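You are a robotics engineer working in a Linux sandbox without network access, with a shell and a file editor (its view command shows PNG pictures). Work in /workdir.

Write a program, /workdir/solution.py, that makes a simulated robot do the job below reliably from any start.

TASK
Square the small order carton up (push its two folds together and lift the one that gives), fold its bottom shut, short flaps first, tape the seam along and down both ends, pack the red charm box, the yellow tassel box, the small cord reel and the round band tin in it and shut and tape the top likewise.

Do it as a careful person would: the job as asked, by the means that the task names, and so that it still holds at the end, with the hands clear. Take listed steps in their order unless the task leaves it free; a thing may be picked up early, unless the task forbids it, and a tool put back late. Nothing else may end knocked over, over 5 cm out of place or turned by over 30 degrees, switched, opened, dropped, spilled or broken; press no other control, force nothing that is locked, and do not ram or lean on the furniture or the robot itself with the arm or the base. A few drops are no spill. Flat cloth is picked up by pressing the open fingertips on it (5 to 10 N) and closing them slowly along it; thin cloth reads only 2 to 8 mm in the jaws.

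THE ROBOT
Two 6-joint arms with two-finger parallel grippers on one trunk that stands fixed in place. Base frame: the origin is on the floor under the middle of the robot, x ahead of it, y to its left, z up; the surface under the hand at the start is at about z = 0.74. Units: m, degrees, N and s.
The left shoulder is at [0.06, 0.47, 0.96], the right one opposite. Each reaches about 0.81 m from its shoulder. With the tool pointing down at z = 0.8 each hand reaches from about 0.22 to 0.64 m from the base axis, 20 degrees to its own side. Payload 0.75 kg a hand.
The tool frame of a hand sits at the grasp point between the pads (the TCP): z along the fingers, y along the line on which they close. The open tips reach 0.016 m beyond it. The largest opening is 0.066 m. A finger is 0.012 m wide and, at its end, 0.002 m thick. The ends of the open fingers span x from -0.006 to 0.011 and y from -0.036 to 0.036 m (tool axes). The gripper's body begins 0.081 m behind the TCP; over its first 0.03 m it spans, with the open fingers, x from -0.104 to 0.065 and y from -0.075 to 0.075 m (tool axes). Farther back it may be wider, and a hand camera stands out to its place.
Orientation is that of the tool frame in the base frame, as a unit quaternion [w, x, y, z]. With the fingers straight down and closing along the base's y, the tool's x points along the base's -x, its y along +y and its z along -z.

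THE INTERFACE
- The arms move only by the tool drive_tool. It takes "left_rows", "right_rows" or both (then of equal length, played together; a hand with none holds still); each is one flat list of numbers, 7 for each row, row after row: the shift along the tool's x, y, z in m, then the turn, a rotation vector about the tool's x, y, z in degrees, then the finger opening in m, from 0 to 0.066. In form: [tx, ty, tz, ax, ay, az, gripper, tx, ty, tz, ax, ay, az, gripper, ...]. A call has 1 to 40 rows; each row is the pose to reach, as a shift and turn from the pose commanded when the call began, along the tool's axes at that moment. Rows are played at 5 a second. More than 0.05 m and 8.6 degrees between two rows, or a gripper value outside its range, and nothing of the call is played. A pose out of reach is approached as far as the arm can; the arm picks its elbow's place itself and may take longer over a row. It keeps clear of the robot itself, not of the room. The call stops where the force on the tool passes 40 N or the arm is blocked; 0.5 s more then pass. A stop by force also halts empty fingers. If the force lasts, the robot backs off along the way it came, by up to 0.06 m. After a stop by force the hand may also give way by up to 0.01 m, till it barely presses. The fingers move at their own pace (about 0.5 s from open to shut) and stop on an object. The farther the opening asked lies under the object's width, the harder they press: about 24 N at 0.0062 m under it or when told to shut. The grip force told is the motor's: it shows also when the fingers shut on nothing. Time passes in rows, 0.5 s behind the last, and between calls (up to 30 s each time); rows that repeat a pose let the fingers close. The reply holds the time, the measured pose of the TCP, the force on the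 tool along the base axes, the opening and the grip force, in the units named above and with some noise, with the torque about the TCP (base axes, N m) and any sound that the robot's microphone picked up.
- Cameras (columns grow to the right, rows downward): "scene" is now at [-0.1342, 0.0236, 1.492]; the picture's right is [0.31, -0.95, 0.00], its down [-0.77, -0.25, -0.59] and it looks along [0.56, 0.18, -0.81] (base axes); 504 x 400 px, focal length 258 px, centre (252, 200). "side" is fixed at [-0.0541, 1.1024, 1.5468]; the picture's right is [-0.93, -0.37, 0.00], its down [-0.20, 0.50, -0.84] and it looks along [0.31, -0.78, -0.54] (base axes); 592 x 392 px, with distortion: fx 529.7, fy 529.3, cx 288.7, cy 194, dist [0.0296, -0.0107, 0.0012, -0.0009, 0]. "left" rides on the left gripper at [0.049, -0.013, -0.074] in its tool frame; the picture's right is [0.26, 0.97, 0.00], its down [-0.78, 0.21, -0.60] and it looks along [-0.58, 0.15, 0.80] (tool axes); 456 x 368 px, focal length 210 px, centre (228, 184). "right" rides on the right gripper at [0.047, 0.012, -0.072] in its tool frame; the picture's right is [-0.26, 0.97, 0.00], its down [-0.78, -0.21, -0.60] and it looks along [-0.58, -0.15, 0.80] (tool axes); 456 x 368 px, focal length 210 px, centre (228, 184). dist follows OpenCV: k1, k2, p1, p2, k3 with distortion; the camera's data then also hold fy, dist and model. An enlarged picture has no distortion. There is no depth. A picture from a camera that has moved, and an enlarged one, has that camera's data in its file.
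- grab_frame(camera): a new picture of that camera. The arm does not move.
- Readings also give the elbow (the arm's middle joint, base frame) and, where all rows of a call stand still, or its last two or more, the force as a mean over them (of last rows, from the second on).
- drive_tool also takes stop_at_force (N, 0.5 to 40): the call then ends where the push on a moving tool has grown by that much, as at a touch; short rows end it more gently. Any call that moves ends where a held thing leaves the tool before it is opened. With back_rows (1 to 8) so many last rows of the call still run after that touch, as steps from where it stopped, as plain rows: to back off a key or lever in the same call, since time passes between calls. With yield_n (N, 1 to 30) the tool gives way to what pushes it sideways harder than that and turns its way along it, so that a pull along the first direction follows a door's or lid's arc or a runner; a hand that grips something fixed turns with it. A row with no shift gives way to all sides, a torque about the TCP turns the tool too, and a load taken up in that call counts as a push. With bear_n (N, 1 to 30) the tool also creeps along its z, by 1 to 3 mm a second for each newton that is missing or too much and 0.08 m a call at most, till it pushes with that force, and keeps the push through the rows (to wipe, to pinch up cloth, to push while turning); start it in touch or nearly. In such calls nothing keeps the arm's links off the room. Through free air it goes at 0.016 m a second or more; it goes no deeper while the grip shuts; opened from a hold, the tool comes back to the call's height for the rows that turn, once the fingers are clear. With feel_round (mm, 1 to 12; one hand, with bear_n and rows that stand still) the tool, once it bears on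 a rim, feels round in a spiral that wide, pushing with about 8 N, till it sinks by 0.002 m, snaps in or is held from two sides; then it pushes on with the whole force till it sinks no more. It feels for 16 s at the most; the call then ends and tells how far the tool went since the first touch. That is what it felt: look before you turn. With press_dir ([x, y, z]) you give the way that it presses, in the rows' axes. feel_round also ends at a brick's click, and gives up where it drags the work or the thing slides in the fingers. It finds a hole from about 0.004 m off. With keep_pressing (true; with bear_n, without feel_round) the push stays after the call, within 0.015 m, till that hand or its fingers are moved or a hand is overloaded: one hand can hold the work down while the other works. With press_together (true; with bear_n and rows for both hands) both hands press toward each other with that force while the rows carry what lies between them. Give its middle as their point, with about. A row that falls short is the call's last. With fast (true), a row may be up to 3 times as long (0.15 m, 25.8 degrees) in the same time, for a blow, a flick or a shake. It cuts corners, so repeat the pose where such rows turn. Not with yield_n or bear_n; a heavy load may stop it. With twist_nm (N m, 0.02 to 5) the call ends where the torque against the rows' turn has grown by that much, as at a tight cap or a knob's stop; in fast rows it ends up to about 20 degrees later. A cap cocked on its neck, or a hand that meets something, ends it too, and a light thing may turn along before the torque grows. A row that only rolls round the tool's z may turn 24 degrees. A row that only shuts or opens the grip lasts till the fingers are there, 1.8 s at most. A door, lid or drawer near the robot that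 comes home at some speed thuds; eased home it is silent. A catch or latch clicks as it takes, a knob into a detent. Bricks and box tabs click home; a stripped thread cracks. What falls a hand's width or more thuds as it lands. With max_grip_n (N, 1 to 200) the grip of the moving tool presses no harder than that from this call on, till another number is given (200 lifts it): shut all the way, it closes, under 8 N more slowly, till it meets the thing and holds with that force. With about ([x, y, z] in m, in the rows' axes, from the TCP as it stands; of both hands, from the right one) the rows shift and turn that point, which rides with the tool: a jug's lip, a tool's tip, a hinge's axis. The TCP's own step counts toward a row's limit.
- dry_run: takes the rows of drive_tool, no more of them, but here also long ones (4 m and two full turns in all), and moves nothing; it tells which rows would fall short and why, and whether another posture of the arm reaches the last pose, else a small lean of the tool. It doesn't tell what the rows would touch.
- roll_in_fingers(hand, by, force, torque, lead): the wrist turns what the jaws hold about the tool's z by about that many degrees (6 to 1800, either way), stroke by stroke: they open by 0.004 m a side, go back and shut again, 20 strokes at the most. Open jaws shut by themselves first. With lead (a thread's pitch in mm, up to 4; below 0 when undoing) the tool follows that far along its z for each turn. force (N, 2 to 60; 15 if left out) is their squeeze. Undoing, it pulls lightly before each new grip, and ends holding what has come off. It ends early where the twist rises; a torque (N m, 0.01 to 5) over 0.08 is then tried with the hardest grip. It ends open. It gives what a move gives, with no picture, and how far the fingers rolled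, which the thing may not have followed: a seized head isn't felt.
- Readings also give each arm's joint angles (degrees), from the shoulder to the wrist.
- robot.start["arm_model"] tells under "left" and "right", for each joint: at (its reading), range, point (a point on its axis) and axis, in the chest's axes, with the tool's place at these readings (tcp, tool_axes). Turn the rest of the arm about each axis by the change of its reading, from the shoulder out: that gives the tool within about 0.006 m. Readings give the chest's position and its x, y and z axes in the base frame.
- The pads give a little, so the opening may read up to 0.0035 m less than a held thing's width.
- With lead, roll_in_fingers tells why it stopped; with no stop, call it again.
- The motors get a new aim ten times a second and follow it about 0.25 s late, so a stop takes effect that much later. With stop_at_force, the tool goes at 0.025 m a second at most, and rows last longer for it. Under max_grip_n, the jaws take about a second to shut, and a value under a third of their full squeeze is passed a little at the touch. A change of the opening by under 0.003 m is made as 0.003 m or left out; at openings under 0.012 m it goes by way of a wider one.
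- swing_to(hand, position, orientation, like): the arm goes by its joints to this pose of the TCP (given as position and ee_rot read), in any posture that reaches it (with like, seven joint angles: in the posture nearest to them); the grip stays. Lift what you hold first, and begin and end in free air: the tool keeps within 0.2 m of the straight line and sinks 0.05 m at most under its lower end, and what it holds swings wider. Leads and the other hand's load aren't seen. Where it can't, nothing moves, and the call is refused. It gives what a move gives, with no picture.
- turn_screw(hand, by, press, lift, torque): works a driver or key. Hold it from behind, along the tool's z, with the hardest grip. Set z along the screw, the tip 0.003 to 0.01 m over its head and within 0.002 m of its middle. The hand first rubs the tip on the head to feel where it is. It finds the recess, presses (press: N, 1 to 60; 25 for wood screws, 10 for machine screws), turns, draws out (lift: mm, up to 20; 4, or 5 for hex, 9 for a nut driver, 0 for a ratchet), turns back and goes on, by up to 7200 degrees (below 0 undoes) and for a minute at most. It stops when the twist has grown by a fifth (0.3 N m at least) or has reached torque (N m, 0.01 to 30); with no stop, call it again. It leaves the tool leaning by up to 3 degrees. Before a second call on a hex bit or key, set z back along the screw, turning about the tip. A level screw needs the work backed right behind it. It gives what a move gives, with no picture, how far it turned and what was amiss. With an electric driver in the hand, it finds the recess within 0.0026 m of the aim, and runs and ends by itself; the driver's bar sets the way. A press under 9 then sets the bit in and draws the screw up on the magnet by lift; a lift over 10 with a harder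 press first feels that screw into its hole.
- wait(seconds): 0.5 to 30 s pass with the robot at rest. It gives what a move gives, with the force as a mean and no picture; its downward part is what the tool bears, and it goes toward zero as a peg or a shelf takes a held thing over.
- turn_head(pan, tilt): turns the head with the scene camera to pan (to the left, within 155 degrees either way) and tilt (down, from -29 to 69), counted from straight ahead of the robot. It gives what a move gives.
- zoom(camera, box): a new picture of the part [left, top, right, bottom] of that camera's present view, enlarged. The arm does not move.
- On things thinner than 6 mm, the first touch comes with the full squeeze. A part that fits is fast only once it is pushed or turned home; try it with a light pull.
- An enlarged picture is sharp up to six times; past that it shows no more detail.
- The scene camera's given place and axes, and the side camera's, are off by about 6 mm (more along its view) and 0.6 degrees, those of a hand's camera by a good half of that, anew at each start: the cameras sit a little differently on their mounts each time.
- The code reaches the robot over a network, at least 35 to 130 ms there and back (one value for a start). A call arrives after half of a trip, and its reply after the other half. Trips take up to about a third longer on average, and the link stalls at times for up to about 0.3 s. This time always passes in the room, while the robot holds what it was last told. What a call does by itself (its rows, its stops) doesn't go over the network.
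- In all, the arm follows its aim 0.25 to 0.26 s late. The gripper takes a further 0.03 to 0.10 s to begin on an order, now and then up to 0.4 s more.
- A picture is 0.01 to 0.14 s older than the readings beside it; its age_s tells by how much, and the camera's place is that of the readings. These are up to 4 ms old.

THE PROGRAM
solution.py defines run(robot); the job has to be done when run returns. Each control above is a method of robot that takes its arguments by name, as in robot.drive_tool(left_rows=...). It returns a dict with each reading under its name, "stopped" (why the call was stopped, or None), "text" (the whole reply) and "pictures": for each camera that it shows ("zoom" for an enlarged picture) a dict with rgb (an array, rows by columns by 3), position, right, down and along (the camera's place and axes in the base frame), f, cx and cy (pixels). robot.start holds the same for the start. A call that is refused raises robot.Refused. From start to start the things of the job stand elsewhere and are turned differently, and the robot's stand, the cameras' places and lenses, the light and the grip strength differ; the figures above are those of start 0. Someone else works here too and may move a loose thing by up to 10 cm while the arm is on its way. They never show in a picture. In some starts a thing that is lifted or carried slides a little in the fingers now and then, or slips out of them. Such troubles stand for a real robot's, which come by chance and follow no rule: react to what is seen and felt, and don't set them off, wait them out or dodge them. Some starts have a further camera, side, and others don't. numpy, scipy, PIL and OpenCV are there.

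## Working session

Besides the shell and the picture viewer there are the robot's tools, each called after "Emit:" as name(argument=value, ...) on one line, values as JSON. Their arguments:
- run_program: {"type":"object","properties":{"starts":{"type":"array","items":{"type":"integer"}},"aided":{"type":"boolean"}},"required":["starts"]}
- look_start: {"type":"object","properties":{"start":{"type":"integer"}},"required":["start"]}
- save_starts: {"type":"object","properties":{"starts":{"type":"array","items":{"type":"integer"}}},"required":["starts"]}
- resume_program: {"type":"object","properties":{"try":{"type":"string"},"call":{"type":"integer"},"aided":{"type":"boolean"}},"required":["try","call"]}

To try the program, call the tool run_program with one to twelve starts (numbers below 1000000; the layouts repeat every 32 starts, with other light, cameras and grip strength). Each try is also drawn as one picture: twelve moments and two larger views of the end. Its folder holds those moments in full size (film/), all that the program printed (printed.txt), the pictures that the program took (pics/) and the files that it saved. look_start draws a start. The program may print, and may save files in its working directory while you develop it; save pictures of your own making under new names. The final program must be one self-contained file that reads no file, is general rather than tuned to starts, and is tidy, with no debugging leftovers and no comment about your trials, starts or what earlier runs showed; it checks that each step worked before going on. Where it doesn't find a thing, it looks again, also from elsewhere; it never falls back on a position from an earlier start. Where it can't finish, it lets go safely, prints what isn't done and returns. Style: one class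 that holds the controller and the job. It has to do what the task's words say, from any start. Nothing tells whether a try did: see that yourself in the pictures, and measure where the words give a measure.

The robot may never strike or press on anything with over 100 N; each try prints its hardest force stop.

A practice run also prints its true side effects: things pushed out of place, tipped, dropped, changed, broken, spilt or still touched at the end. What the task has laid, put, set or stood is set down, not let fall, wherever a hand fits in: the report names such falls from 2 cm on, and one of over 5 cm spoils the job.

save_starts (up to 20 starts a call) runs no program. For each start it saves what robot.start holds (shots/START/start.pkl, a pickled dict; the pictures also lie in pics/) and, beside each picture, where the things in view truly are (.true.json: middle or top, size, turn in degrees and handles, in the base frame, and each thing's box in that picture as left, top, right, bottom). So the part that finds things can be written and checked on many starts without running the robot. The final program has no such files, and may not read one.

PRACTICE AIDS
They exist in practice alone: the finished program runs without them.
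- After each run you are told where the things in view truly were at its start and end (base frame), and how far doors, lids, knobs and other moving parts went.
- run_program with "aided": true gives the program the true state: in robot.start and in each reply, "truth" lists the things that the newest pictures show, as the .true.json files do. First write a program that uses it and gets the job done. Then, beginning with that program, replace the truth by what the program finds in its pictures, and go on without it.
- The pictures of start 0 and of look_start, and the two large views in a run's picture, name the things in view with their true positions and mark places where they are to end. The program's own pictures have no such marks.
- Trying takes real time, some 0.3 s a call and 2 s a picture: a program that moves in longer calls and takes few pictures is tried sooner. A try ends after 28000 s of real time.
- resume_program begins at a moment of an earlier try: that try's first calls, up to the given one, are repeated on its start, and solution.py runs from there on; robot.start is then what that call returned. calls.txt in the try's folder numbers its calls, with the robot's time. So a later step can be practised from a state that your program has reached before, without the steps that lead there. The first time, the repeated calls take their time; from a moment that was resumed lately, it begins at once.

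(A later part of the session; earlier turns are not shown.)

```bash
cd /workdir && wc src/*.py dev/aided.py solution.py && cat mkf.sh mka.sh
```

```text
   212   1346  11265 src/ctrl.py
   120    837   5976 src/eye.py
   176    918   6125 src/geom.py
   727   5237  42153 src/job.py
   194   1432  11782 src/see.py
   137   1345  10520 dev/aided.py
  1570  11115  87836 solution.py
  3136  22230 175657 total
#!/bin/bash
# clean final build
cd /workdir; python3 - <<'Q'
import re
s=open('src/geom.py').read()+open('src/eye.py').read()+open('src/job.py').read().replace('#CTRL','\n'+open('src/ctrl.py').read()).replace('#SEE',open('src/see.py').read())
s=re.sub(r'^ *self\.note\(.*\n','',s,flags=re.M)
s=s.replace("except Trouble as trouble:\n                if self.failures ==","except Trouble:\n                if self.failures ==")
s=s.rstrip('\n')+'\n\n\ndef run(robot):\n    Job(robot).run()\n'
open('solution.py','w').write(s)
Q
python3 -m py_compile solution.py; grep -c "note" solution.py
#!/bin/bash
# mka.sh LAST [run step]: aided build
cd /workdir; python3 - "$@" <<'P'
import sys,os
a=sys.argv[1:]
see=open('src/see.py').read()
s=open('src/geom.py').read()+open('src/eye.py').read()+open('src/job.py').read().replace('#CTRL','\n'+open('src/ctrl.py').read()).replace('#SEE',see)
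s+=f'\n\nLAST={a[0]}; RESUME={(a[1],int(a[2])) if len(a)>1 else None}\n'+open('dev/aided.py').read()
open('solution.py','w').write(s)
P
python3 -m py_compile solution.py
```

```bash
cd /workdir && cat src/job.py | head -520
```

```text
DOWN = aim(0, 0, 180)
FOLD = 0.205  # half the length of the flat carton
END, WALL = 0.122, 0.0868  # half the outer length and width of the squared carton
RIM = {'bottom': 0.927, 'top': 0.843}  # height of the walls' upper edge, by the side that is up
FOLDING = vec(0.385, 0.025, 0), 100.0  # where the carton stands, and its yaw
TURNING = vec(0.376, -0.095, 0), 100.0
TAPING = (vec(0.372, -0.122, 0), 142.5), (vec(0.374, -0.11, 0), 143.5), (vec(0.376, -0.098, 0), 145.0), (vec(0.38, -0.085, 0), 148.0)
RED, YELLOW, REEL, TIN, GUN = 'red charm box', 'yellow tassel box', 'small cord reel', 'round band tin', 'tape gun'
SIZE = {RED: vec(0.11, 0.052, 0.036), YELLOW: vec(0.125, 0.045, 0.032), REEL: vec(0.054, 0.054, 0.038),
        TIN: vec(0.054, 0.054, 0.03), GUN: vec(0.307, 0.125, 0.058)}
HAND = {RED: 'left', YELLOW: 'left', REEL: 'right', TIN: 'right', GUN: 'right'}
GIRTH = {RED: 0.052, YELLOW: 0.045, REEL: 0.054, TIN: 0.054, GUN: 0.022}  # where the fingers take it
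GRASP_HEIGHT = 0.027
# The tape gun's axes run from handle to roller, to the left and up, as it lies on the table.
ROLL = vec(0.0345, 0.009, 0)  # from the middle of the gun
ROLLER = vec(0.1415, -0.053, 0)
HANDLE = vec(-0.039, -0.017, 0)
GUN_TOOL = frame(vec(sin(50), 0, -cos(50)), -Y)  # the hand, once the gun has sagged against it
GUN_TCP = vec(-0.19, 0.0353, -0.008)  # from the roller
GUN_LEVEL = 0.77
SHAPE = {**{name: [cuboid((*-SIZE[name][:2] / 2, TABLE), (*SIZE[name][:2] / 2, TABLE + SIZE[name][2]))] for name in (RED, YELLOW)},
         REEL: [drum(0.027, 0.776, 0.778), drum(0.023, 0.742, 0.776), drum(0.027, 0.74, 0.742)], TIN: [drum(0.023, 0.77, 0.77)],
         GUN: [drum(0.0545, 0.746, 0.794, ROLL), drum(0.0125, 0.746, 0.794, ROLLER), cuboid((-0.1535, -0.0275, 0.751), (-0.0315, -0.0065, 0.787)),
               np.array([(x, y, z) for x, y in ((0.083, 0.034), (0.131, -0.059)) for z in (0.746, 0.794)])]}
TINT = {RED: ['red'], YELLOW: ['yellow'], REEL: ['white', 'red'], TIN: ['blue'], GUN: ['red', 'orange', 'yellow']}
LOAD = {name: [(x * (SIZE[name][0] - 0.05) / 2, 0, 0.005, 0.032) for x in (-1, 0, 1)] for name in (RED, YELLOW, REEL, TIN)}
LOAD[GUN] = [(*GUN_TOOL.T @ (vec(x, y, 0) - GUN_TCP), radius) for x, y, radius in ((0, 0, 0.035), (-0.05, 0.02, 0.04), (-0.107, 0.062, 0.06), (-0.28, 0.036, 0.025))]
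PACKING = {YELLOW: (0.03, 0.036, 0, 22), RED: (0.03, -0.028, 0, -8), TIN: (0.06, 0.016, 0.035, 14), REEL: (0.0, -0.028, 0.036, 0)}  # u, n, height, lean
PLATFORM = cuboid((-0.1, -0.7, 0.83), (0.186, 0.7, 0.83))
SPRUNG = 53.0  # the angle to which a folded long flap springs back
FLAT = 4.0  # the angle between the walls of the flat carton


def bending(angle):
    """The force that folds a long flap, by its angle."""
    return np.interp(angle, [-30, 0, 10, 35, 60], [3, 6, 9.5, 9.5, 7])


def easel(foot, right, left):
    """The box round a board that leans back from its foot at this x."""
    return vec(foot, (right + left) / 2, TABLE) + turn(Y, 14) @ (0.15, 0, 0.1), turn(Y, 14), vec(0.15, (left - right) / 2, 0.2)


class Job:
    """Squares, shuts, tapes and packs the carton. Its axes are u, along it to the left, and n, across it and away."""

    def __init__(self, robot):
        self.robot, self.now = robot, robot.start
        self.sent, self.goal, self.lead, self.strain = {}, {}, {}, {}
        self.offset = {hand: (np.zeros(3), np.eye(3)) for hand in HANDS}
        for hand in HANDS:
            self.rebase(hand)
        self.gap = {hand: OPEN for hand in HANDS}
        self.held = {hand: None for hand in HANDS}
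        self.miss = {}  # how far, in its own axes, a hand was found to lie from where it reads
        self.failures = 0  # of the present step
        self.pressing = False  # whether the left hand keeps the flaps shut
        self.mount = {camera: np.zeros(6) for camera in ('scene', *HANDS)}
        self.stance, self.centre, self.yaw = 'lying', vec(0.42, 0, TABLE), 90.0
        self.skew, self.flaps = FLAT, (0, 0, 0)  # the angles of the walls, and of the near, far and short flaps
        self.things = {}  # middle and yaw of what lies on the table
        self.leaflet = easel(0.6, -0.45, 0.35)
        self.edge, self.wall = 0.22, -0.6  # x of the table's near edge, and y of the wall on its right
        self.taping, self.gun_tcp, self.gun_rest = TAPING[0], GUN_TCP, None
#CTRL
    def obstacles(self):
        boxes = [block((0.15, -1, 0), (1.2, 1, TABLE)), block((-0.4, -0.7, 0), (0.18, 0.7, 0.83)), self.leaflet,
                 block((0.6, 0.25, 0.7), (0.9, 0.65, 0.88)), block((-0.5, -1.5, 0), (1.2, self.wall, 2))]
        near, far, short = self.flaps
        half = np.abs(carton(self.stance, self.skew, min(near, SPRUNG) or -6, min(far, SPRUNG), short) - TABLE * Z).max((0, 1))
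        boxes.append((vec(*self.centre[:2], TABLE), turn(Z, self.yaw), half))
        return boxes + [(middle, turn(Z, yaw), SIZE[name] / 2) for name, (middle, yaw) in self.things.items()]

    def both(self, ways, **options):
        """Moves both hands through a list of (left, right) waypoints."""
        return self.go(left=[w[0] for w in ways], right=[w[1] for w in ways], **options)

    def off_goal(self, hand):
        return self.pose(hand)[0] - self.goal[hand].p

    def free_hands(self):
        return [hand for hand in HANDS if not self.held[hand] and not (hand == 'left' and self.pressing)]

    def park(self, *hands):
        for hand in hands:
            home = Way(vec(0.33, 0.4 * SIDE[hand], 1.12), DOWN)
            if norm(self.goal[hand].p - home.p) > 0.01:
                self.travel(hand, home)

    def at(self, along, across, up=0.0):
        return self.centre + heading(self.yaw) * along + heading(self.yaw - 90) * across + Z * up

    def approach(self, ways):
        """Brings both hands to the waypoints that a function gives for the carton, following it if it has been moved."""
        for _ in range(3):
            for hand, way in zip(HANDS, ways()):
                self.travel(hand, way)
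            before = self.centre, self.yaw, self.skew
            if not self.sight_carton() or norm(self.centre - before[0]) < 0.015 and abs(self.yaw - before[1]) < 5:
                self.centre, self.yaw, self.skew = before
                return
        raise Trouble('the carton does not stay where it is')

    def retreat(self):
        """Lets go of everything: puts back what the hands hold, and draws them back along their fingers."""
        self.pressing, ways = False, {}
        for hand in HANDS:
            p, R = self.pose(hand)
            if self.clearance(hand, self.joints(hand), self.obstacles())[0] < 0.02:
                ways[hand] = Way(p, R), Way(p + (0.1 * Z if self.held[hand] else 0.03 * Z - 0.06 * R[:, 2]), R)
        if ways:
            self.go(step=0.015, **ways)
        self.park(*self.free_hands())
        for hand in HANDS:
            if self.held[hand]:
                self.put_back(hand)
                self.park(hand)

    def attempt(self, step, tries=5):
        """Does a step; where it fails, the hands let go and it begins anew."""
        for self.failures in range(tries):
            try:
                if self.failures:
                    self.retreat()
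                if self.failures and self.things:
                    self.find_carton()
                return step()
            except Trouble as trouble:
                self.note('trouble', str(trouble))
                if self.failures == tries - 1:
                    raise
#SEE
    # ---------------------------------------------------------------- squaring

    def pusher(self, tip, tilt, force=None):
        """The left fingertips, side by side against the left fold."""
        cant = (0, 3, -3, 0, 5)[self.failures]  # both tips have to get down to the lower layer
        return tip_at(tip, turn(Z, self.yaw - 90) @ turn(Y, cant) @ turn(X, -tilt) @ frame(-Z, X), 0.04, force)

    def lifter(self, tip, swivel, tilt, force=None):
        """The lower right fingertip against the right fold; unswivelled, the upper one reaches over the carton."""
        R = turn(heading(self.yaw - 90), 2.5 * sin(swivel) * (self.failures > 0)) @ turn(Z, self.yaw - 90 + swivel) @ turn(X, tilt) @ DOWN
        return Way(tip - TIP * R[:, 2] + R[:, 1] * OPEN / 2 + heading(self.yaw) * 0.008 * sin(swivel), R, OPEN, force, tip)

    def lifter_tip(self):
        return self.tip('right') - self.pose('right')[1][:, 1] * OPEN / 2

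    def touch_table(self, hand, tip):
        """Lowers a hand till it bears on the table; returns the height that its fingertip then reads."""
        for _ in range(2):
            self.press(hand, 5, rows=12)
            self.note('touch', tip()[2])
            if tip()[2] < TABLE + 0.012:
                return tip()[2]
        raise Trouble(f'the {hand} hand did not get down to the table')

    def flatten(self):
        """Presses a half open carton flat again."""
        def on_top(up, force=0.0):
            return tip_at(self.at(-0.02, 0, up), aim(azimuth(self.centre - shoulder(hand)), 20, 180), OPEN, -force * Z)

        hand = 'left' if self.centre[1] > 0.02 else 'right'
        self.travel(hand, on_top(0.05 + 0.173 * sin(self.skew)))
        self.go(step=0.012, **{hand: on_top(0.014, 6)})
        self.call('wait', seconds=12)
        self.go(**{hand: on_top(0.12)})
        self.skew = FLAT
        self.find_carton()

    def square(self):
        """Pushes the folds together, lifts the right one and bends the walls past square, so that they spring back to it."""
        def beside(up):
            return self.pusher(self.at(FOLD + 0.02, 0, up), 12), self.lifter(self.at(-FOLD - 0.018, 0, up), swivel, 22)

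        if self.failures and self.skew < 8:
            self.sight_carton([(self.yaw, FLAT), (self.yaw, 18)])
        if self.skew > 70:
            return
        if self.skew > 8:
            self.flatten()
        if self.failures:
            self.make_room()
        swivel = next((s for s in range(-85, -45, 4) if 0 < posture('right', *self.lifter(self.at(0.03 - FOLD, 0), s, 22)[:2])[5] < 166), -45)
        self.approach(partial(beside, 0.08))
        self.both([beside(0.05), beside(0.02)], step=0.012)
        self.settle(*HANDS)
        ground = self.touch_table('left', partial(self.tip, 'left')), self.touch_table('right', self.lifter_tip)
        u, yaw = heading(self.yaw), self.yaw
        fence, ram = self.goal['left']._replace(at=self.tip('left')), moved(self.goal['right'], 0.003 * Z)  # a fingertip that drags digs in
        self.both([(fence, ram)] + [(fence._replace(force=-push * u - 7 * Z), tip_at(ram.p + TIP * ram.R[:, 2] + 0.04 * u, ram.R, None, push * u))
                                    for push in range(0, 14, 2)], step=0.005, hold=3)
        left, right = (vec(*tip[:2], height) for tip, height in zip((self.tip('left'), self.lifter_tip() + 0.008 * u), ground))
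        self.note('folds', (left - self.centre) @ u, (right - self.centre) @ u, ground)
        if abs((left - right) @ u - 2 * FOLD - 0.008) > 0.022:
            raise Trouble('the fingertips missed the folds')
        nearest = self.centre[0] - 0.135 * abs(sin(yaw)) - FOLD * abs(cos(yaw))
        if nearest < 0.188:
            shift, tips = (0.215 - nearest) * X, (fence.at + 0.003 * Z, self.goal['right'].at)
            self.both([(tip_at(tips[0] + s, fence.R, None, -9 * u), tip_at(tips[1] + s, ram.R, None, 9 * u)) for s in (0, shift)], step=0.01, hold=2)
            self.centre = self.centre + shift
            raise Trouble("the carton lay too far under the robot's platform to open")
        slide, more = np.clip((left - 0.125 * u)[1] - 0.01, 0, 0.18), 0.0

        def opened(angle):
            """Once the left wall is steep, the left fingertips leave the table and the carton slides to the right."""
            shift = u * np.interp(angle, [56, 70], [0, -slide])
            rise = np.interp(angle, [44, 56, 70], [0, 0.008, 0.014])
            across, down = unit(vec(0.24 + 0.17 * cos(angle), 0.17 * sin(angle)))
            push = min(22 + self.failures, 3.4 / (sin(angle) * across - cos(angle) * down)) + more
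            fold = right + shift + u * 0.17 * (1 - cos(angle)) + Z * (0.17 * sin(angle) + np.interp(angle, [40, 85], [0.002, -0.018]))
            return (self.pusher(left + shift + rise * (Z - 0.3 * u), np.interp(angle, [30, 48, 85], [12, 16, 42]), -push * across * u + Z * np.interp(angle, [17, 44], [-7, 0])),
                    self.lifter(fold, np.interp(angle, [25, 70], [swivel, 0]), np.interp(angle, [60, 85], [22, 30]), push * (across * u - down * Z)))

        def open_by(*angles):
            """Returns by how much the hands stay farther apart than they should."""
            self.both([opened(a) for a in angles], step=0.012, hold=1)
            self.note('opened', angles[-1], more)
            lag = (self.off_goal('left') - self.off_goal('right')) @ u
            if abs(lag) > 0.035:
                raise Trouble('a fingertip slipped off its fold')
            return lag

        open_by(0.1, 0.2, 0.5, 1, 2, 4, 8, 12, 17, 22, 25)
        shut = self.sight_carton([(yaw, 25), (yaw, FLAT)], slope=0.175) and self.skew < 12
        self.yaw = yaw
        if shut:
            open_by(17, 8, 1)
            raise Trouble('the fold did not give')
        lag = open_by(30, 37, 44, 50, 56)
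        for angles in ((63, 70), (78, 85), (85,), (85,)):
            more = np.clip(more + 170 * lag, -1.5, 7)
            lag = open_by(*angles)
        self.press('right', 12, keep_pressing=True)
        self.go(step=0.02, left=[moved(self.goal['left'], shift) for shift in (0.02 * u + 0.015 * Z, 0.12 * u + 0.2 * Z - 0.06 * X)])
        self.rebase('right')
        corner = self.lifter_tip() + 0.005 * u
        height = corner[2] - TABLE - 0.002

        def leaning(angle, up):
            tip = corner - u * height * cos(angle) + Z * (height * (sin(angle) - 1) + up)
            return self.lifter(tip, 0, np.interp(angle, [114, 140], [30, 35]), None if up else Z * np.interp(angle, [96, 114, 125], [-15, -10, -5]))

        self.centre, self.skew = vec(*(left - (slide + 0.12) * u)[:2], TABLE), 86
        self.go(step=0.01, hold=1, right=[leaning(a, 0) for a in (92, 96, 102, 108, 114, 122, 130, 139)])
        self.note('leaning')
        self.call('wait', seconds=10)
        self.go(step=0.015, right=[leaning(a, 0.01) for a in range(130, 60, -10)] + [moved(leaning(70, 0.05), -0.05 * u)])
        self.find_carton()
        if self.skew < 70:
            raise Trouble('the carton sank back')

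    # ---------------------------------------------------------------- carrying the carton

    @staticmethod
    def clamp(middle, yaw, roll, left_tilt, right_tilt, right_roll, gap, force=0.0, out=0.0, twist=0.0):
        """Fingertips against both ends: the open left ones steer the carton, and the shut right ones are its pivot."""
        u = heading(yaw)
        reach = u * (END + 0.003 + out)
        return (tip_at(middle + reach, turn(Z, twist) @ turn(u, roll) @ aim(yaw + 180, left_tilt, 180), gap, -force * u),
< truncated lines 262-265 >
...mps the carton by its ends and takes it along a path of the clamp, after which it has a new stance, flaps and place."""
        def check_clamp():
            self.note('clamped')
            if abs(norm(self.tip('left') - self.tip('right')) - 2 * END - 0.01) > 0.028:
                raise Trouble('the hands do not hold the carton by its ends')

        self.approach(lambda: self.clamp(path()[0][0] + 0.03 * Z, *path()[0][1:], out=0.035))
        poses = path()
        first, last, twist = poses[0], poses[-1], 0
        self.both([self.clamp(*first, out=0.02)])
        self.settle(*HANDS)
        self.both([self.clamp(*first, force=force)], step=0.005, hold=2)
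        for pair in zip(poses, poses[1:]):
            check_clamp()
            self.both([self.clamp(*[a + (b - a) * s for a, b in zip(*pair)], force=force) for s in np.arange(1, 7) / 6], step=0.02)
        self.stance, self.flaps, self.centre, self.yaw, self.skew = stance, flaps, vec(*place[:2], RIM[stance]), last[1], 90
        check_clamp()
        down = last[0] - 0.004 * Z, *last[1:]
        for _ in range(5):
            self.both([self.clamp(*down, force=6, twist=twist)], step=0.005, hold=2)
            if stance == 'top' or flaps[2] or not self.sight_carton() or abs(self.skew - 88) < 2 or abs(self.yaw - last[1]) > 12:
                break
            twist = np.clip(twist + self.skew - 88, -24, 24)  # the left wall turns with the left hand, which trues the corners
        self.both([self.clamp(*pose, out=out, twist=twist) for pose, out in ((last, 0.01), (last, 0.03), ((last[0] + 0.03 * Z, *last[1:]), 0.04))], step=0.012)
        self.find_carton()

    def stand_up(self):
        """Rolls the lying carton a quarter turn onto its top flaps."""
        def path():
            start, end = self.at(0, 0, 0.1235), place + 0.877 * Z + heading(yaw - 90) * 0.035
            tilt = np.interp(self.yaw, [68, 80], [100, 90])
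            poses = [(start, self.yaw, 90, tilt, 78), (start + 0.13 * Z, self.yaw, 90, tilt, 82), (end + 0.09 * Z, yaw, 180, 90, 82), (end, yaw, 180, 104, 82)]
            return [(*pose, pose[2] - 225, 0.06) for pose in poses]

        place, yaw = FOLDING
        if self.stance == 'lying':
            self.carry(10, path, 'bottom', self.flaps, place)

    def slide(self, place, yaw, leeway=1.0):
        """Slides the standing carton along the table and turns it, till it stands square at a place."""
        def pose(centre, yaw):
            if self.stance == 'bottom' and not self.flaps[2]:  # it shears easily, so the fingers must be square to its ends
                return vec(*centre[:2], 0.877), yaw, 180, 104, 82, -45, 0.06
            tilt, nearer = (14, 0.01) if self.flaps[2] else (62, 0.02)
            return vec(*centre[:2], RIM[self.stance] - 0.02) - heading(yaw - 90) * nearer, yaw, 0, tilt, tilt, 180, 0.06

        for _ in range(3):
            if max(norm((self.centre - place)[:2]) / 0.014, abs(self.yaw - yaw) / 3.5) < leeway and (self.flaps[2] or abs(self.skew - 90) < 3.5):
                return
            self.carry(8, lambda: [pose(self.centre, self.yaw), pose(place, self.yaw), pose(place, yaw)], self.stance, self.flaps, place)

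    def turn_over(self):
        """Turns the carton from its top flaps onto its taped bottom."""
        def path():
            start, high = self.at(0, 0, -0.075), place + 0.96 * Z
            poses = [(start, self.yaw, 180, 112, 80), (start + 0.03 * Z, self.yaw, 180, 100, 82), (high, yaw, 180, 90, 82),
                     (high, yaw, 90, 90, 82), (high, yaw - 5, 0, 90, 82), (place + 0.816 * Z, yaw - 5, 0, 79, 63)]
            return [(*pose, pose[2] - 90, 0.035) for pose in poses]

        place, yaw = FOLDING
        if self.stance == 'bottom':
            self.slide(*TURNING)
            self.carry(12, path, 'top', (0, 0, 0), place)

    # ---------------------------------------------------------------- flaps

    def fold_short_flaps(self):
        """Each hand braces an end wall with one finger and bends its flap in with the other, far enough for it to stay flat."""
        def astride(hand, tilt, gap, out, up, sway=0.0):
            R = aim(self.yaw + 90 + 90 * SIDE[hand], tilt, 90 * SIDE[hand])
            return tip_at(self.at(SIDE[hand] * (END + out), SIDE[hand] * sway, up) + R[:, 1] * np.sign(R[2, 1]) * gap / 2, R, gap)

        def pair(*pose):
            return [astride(hand, *pose) for hand in HANDS]

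        self.slide(*FOLDING, 2.6)
        self.approach(partial(pair, 62, OPEN, 0.055, 0.005))
        bent = pair(35, OPEN, 0.004, -0.04)
        ways = [pair(62, OPEN, 0.033, 0.005), pair(60, OPEN, 0.012, 0), pair(50, OPEN, 0.004, -0.015)]
        for sway in (0.012, 0.018, 0.024, 0):
            self.both(ways + [bent], step=0.012, hold=1)
            self.note('shorts in')
            jammed = max(self.off_goal(hand)[2] for hand in HANDS) > 0.011
            if not jammed:
                break
            ways = [pair(42, OPEN, 0.006, -0.027, side * sway) for side in (0, 1, -1, 0)]  # lets the flaps true the corners
        if not jammed:
            free = HANDS if self.stance == 'bottom' else ('right',)  # the packed things lie under the left top flap
            for gap in (0.045, 0.045, 0.02, 0.02, 0.02, 0.02):
                done = self.go(step=0.008, hold=4, **{hand: astride(hand, 28, gap, 0.003, -0.05) for hand in free})
                high = [hand for hand in free if self.off_goal(hand)[2] > 0.007]
                if done and not high and max(map(self.width, free)) < 0.025:
                    break
                for hand in high:
                    self.anchor(hand)
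            self.note('shorts bent')
            self.call('wait', seconds=12)
            self.flaps = *self.flaps[:2], 92
        self.both([bent, pair(50, OPEN, 0.01, 0), pair(50, OPEN, 0.04, 0.03)], step=0.015)
        if jammed:
            raise Trouble('the short flaps jam')
        self.find_carton()

    def on_flap(self, side, along, angle, R, force=0.0, radius=0.071, out=0.003):
        """Shut fingertips on the outer face of the far (side 1) or near (-1) long flap, folded in by this angle.

        While the flap stands upright they also drag it down, which keeps the carton from tipping."""
        outward = side * heading(self.yaw - 90)
        edge, face = Z * cos(angle) - outward * sin(angle), outward * cos(angle) + Z * sin(angle)
        drag = np.interp(angle, [0, 15, 30, 55], [0, 0.45, 0.45, 0]) if force > 0 and radius > 0 else 0
        return tip_at(self.at(along, side * WALL, 0.002) + edge * radius + face * out, R, 0.0, -force * (face + drag * Z))

    def flap_is_down(self, pusher):
        """Whether the hand that pushes a long flap has come as near to the one that braces the carton as it should."""
        off = self.off_goal(pusher)
        return abs((off - self.off_goal(OTHER[pusher])) @ heading(self.yaw - 90)) < 0.035 and abs(off[2]) < 0.015

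    def fold_near_flap(self):
        """The left fingers, astride the far flap, brace the carton and keep the left short flap down."""
        def hold(up, out, force=0.0):
            return tip_at(self.at(0.075, WALL + out - 0.025, up), aim(self.yaw + 180, 55, 180), 0.05, -force * heading(self.yaw - 90) - 0.5 * force * Z)

        def push(angle, force=0.0, out=0.003):
            return self.on_flap(-1, 0.07, angle, aim(self.yaw - 85, np.interp(angle, [0, 90], [tilt, 38]), 90), force, out=out)

        if self.failures:
            self.fold_short_flaps()
        start, tilt = (0, 70) if self.stance == 'bottom' else (-50, 55)
        self.approach(lambda: (moved(hold(0.07, 0.02), 0.08 * heading(self.yaw)), push(start, out=0.035)))
        self.go(step=0.012, left=[hold(0.07, 0.02), hold(0, 0.015), hold(-0.006, 0.002)])
        self.note('held')
        self.both([(hold(-0.006, 0.002, bending(a) * cos(a)), push(a, bending(a))) for a in range(start, 90, 10)]
                  + [(hold(-0.006, 0.002), push(90, 9))], step=0.012, hold=2)
        self.note('near down')
        down = self.flap_is_down('right')
        if down:
            self.call('wait', seconds=12)
            self.flaps = SPRUNG, 0, 92
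        self.go(step=0.015, right=[push(a, out=0.008) for a in (75, 60, 45)] + [push(30, out=0.04)] if down else push(start, out=0.035))
        self.go(step=0.015, left=[hold(0, 0.015), hold(0.06, 0.02), moved(hold(0.08, 0.02), 0.08 * heading(self.yaw))])
        if not down:
            raise Trouble('the near flap did not fold')
        self.find_carton()

    def fold_far_flap(self):
        def push(angle, force=0.0, out=0.003):
            return self.on_flap(1, 0.03, angle, aim(self.yaw + 102, np.interp(angle, [0, 90], [72, 38]), 90), force, out=out)

        def brace(force=0.0, out=0.003):
            return self.on_flap(-1, 0.03, 0, aim(self.yaw - 90, 24, 90), force, -0.012, out)

        self.slide(*self.taping)
        self.approach(lambda: (push(0, out=0.03), brace(out=0.03)))
        self.both([(push(a, bending(a)), brace(bending(a) * cos(a))) for a in range(0, 90, 10)] + [(push(90, 9), brace())], step=0.012, hold=2)
        self.note('far down')
        if not self.flap_is_down('left'):
            self.both([(push(0, out=0.03), brace(out=0.03))], step=0.015)
            raise Trouble('the far flap did not fold')
        self.call('wait', seconds=12)
        self.flaps = SPRUNG, SPRUNG, 92
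        self.both([(push(a, out=0.008), brace(out=0.01)) for a in (75, 60, 45)] + [(push(30, out=0.05), brace(out=0.04))], step=0.015)
        self.find_carton()

    def hold_flaps_shut(self):
        """The open left fingers come down on both sprung long flaps and press them flat."""
        def tent(angle, force=0.0, up=0.0):
            gap = min(OPEN, 2 * (WALL - 0.064 * sin(angle)))
            return tip_at(self.at(0.05, 0, 0.004 + 0.064 * cos(angle) + up), aim(self.yaw + 180, 32, 180), gap, -force * Z)

        self.travel('left', tent(50, up=0.07))
        self.go(left=tent(50, up=0.035))
        self.settle('left')
        self.go(step=0.008, hold=1, left=[tent(*pose) for pose in ((50, 0), (60, 3), (75, 6), (90, 10), (90, 14))])
        self.note('tent')
        if abs(self.off_goal('left')[2]) > 0.012:
            raise Trouble('the long flaps do not lie flat')
        self.pressing = True

    def flare_near_flap(self):
        """Bends the near top flap outward, to make room for a hand in the carton."""
        def brace(up, out, force=0.0):
            return tip_at(self.at(0.02, WALL - 0.004 - out + OPEN / 2, up), aim(self.yaw + 180, 17, 180), OPEN, force * heading(self.yaw - 90))

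        def pull(angle, force=0.0, radius=0.066, out=0.008):
            return self.on_flap(-1, 0.01, -angle, aim(self.yaw, 10, 180), -force, radius, -out)

        self.slide(*FOLDING, 2.6)
        self.approach(lambda: (brace(0.12, 0.022), pull(0, radius=0.125, out=0.03)))
        self.both([(brace(0.025, 0.022), pull(0, out=0.03)), (brace(0.025, 0), pull(0, out=0.014))], step=0.015)
        self.both([(brace(0.025, 0, 6), pull(a, 6, 0.066 + a * 5e-5, 0.006)) for a in range(10, 90, 10)], step=0.012, hold=2)
        self.note('flared')
        self.call('wait', seconds=12)
        self.go(step=0.015, right=[pull(a, out=0.012) for a in (65, 50, 35)] + [pull(15, radius=0.13)])
        self.go(left=[brace(0.025, 0.02), brace(0.13, 0.02)])
        self.flaps = -44, 0, 0
        self.find_carton()

    # ---------------------------------------------------------------- taking things and putting them down

    def grasp(self, name, middle=None, like=None):
        """The waypoint at which a thing is taken: across a box or the gun's handle, or leaning toward a round thing."""
        middle, yaw = self.things[name][0] if middle is None else middle, self.things[name][1]
        hand, p, outward = HAND[name], vec(*middle[:2], TABLE + GRASP_HEIGHT), azimuth(middle - shoulder(HAND[name]))
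        if name == GUN:
            tip = vec(*middle[:2], TABLE + 0.012) + turn(Z, yaw) @ HANDLE
            options = [tip_at(tip, turn(Z, yaw + twist) @ turn(X, 0.6 * twist) @ aim(0, pitch), 0.044)
                       for pitch in (24, 19) for twist in (0, 3, -3, 6, -6, 9, -9)]
        elif hand == 'right':
            options = [Way(p, aim(outward + twist, lean, 180), OPEN) for lean in (32, 16) for twist in (0, 15, -15, 30, -30, 45, -45, 60, -60)]
        else:
            options = [Way(p, turn(heading(outward - 90), lean) @ frame(-Z, heading(yaw + side)), OPEN) for lean in (0, 6, 12, 18) for side in (90, -90)]
            options.sort(key=lambda way: way.R[2, 0] > 0.03)
        boxes = [box for box in self.obstacles()[2:] if box[0] is not self.things[name][0]] + [block((-0.4, -0.7, 0), (0.21, 0.7, 0.85))]

        def worth(way):
            qs = np.array([posture(hand, way.p + z * Z, way.R) for z in (0, 0.17 if name == GUN else 0.08)])
            centres, radii = arm_shape(hand, qs, hand_shape(way.gap))
            return min(2, *map(slack, qs)) + 400 * min(0.008, *((box_distance(centres, box) - radii).min() for box in boxes))

        return max(options, key=worth if like is None else lambda way: np.trace(way.R.T @ like.R))

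    def hover(self, name, height):
        """Brings a hand to just above a thing, led by its own camera; returns the waypoint for taking it."""
        hand = HAND[name]
        for _ in range(5):
            self.find(name)
            middle, way = self.things[name][0], self.grasp(name)
            self.travel(hand, moved(way, (height + 0.04) * Z))
            for _ in range(2):
                seen, before, way = self.sight(name, hand), way, self.grasp(name, like=way)
                if not seen or norm(way.p - before.p) > 0.025 or norm(rotvec(way.R.T @ before.R)) > 15:
                    break
                self.go(**{hand: moved(way, height * Z)})
                self.settle(hand, tolerance=0.0015)
            else:
                self.miss[hand] = (middle - self.things[name][0]) @ way.R
                return way
        raise Trouble(f'the {name} is not where it was seen')

    def pick(self, name, lift):
        hand, way = HAND[name], self.hover(name, 0.06 if name == GUN else 0.045)
        self.go(step=0.009, hold=1, **{hand: [moved(way, -0.04 * way.R[:, 2]), way]})
        if self.off_goal(hand)[2] > 0.013:
            raise Trouble(f'a finger landed on the {name}')
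        self.settle(hand, tolerance=0.004)
        self.note('at', name)
        self.grip(hand, 0.0, max_grip_n=14 if name == GUN else 12)
        self.call('wait', seconds=1)
        self.note('gripped', name)
        self.held[hand] = Held(name, Way(way.p, way.R), self.things.pop(name))
        self.check_hold(hand)
        self.go(step=0.02, hold=3, **{hand: Way(way.p + lift * Z, way.R)})
        if name == GUN:  # held lightly till now, it has sagged against the hand
            self.grip(hand, 0.0, max_grip_n=200)
        if self.width(hand) > GIRTH[name] + 0.006:
            raise Trouble(f'the {name} sits askew in the hand')
```

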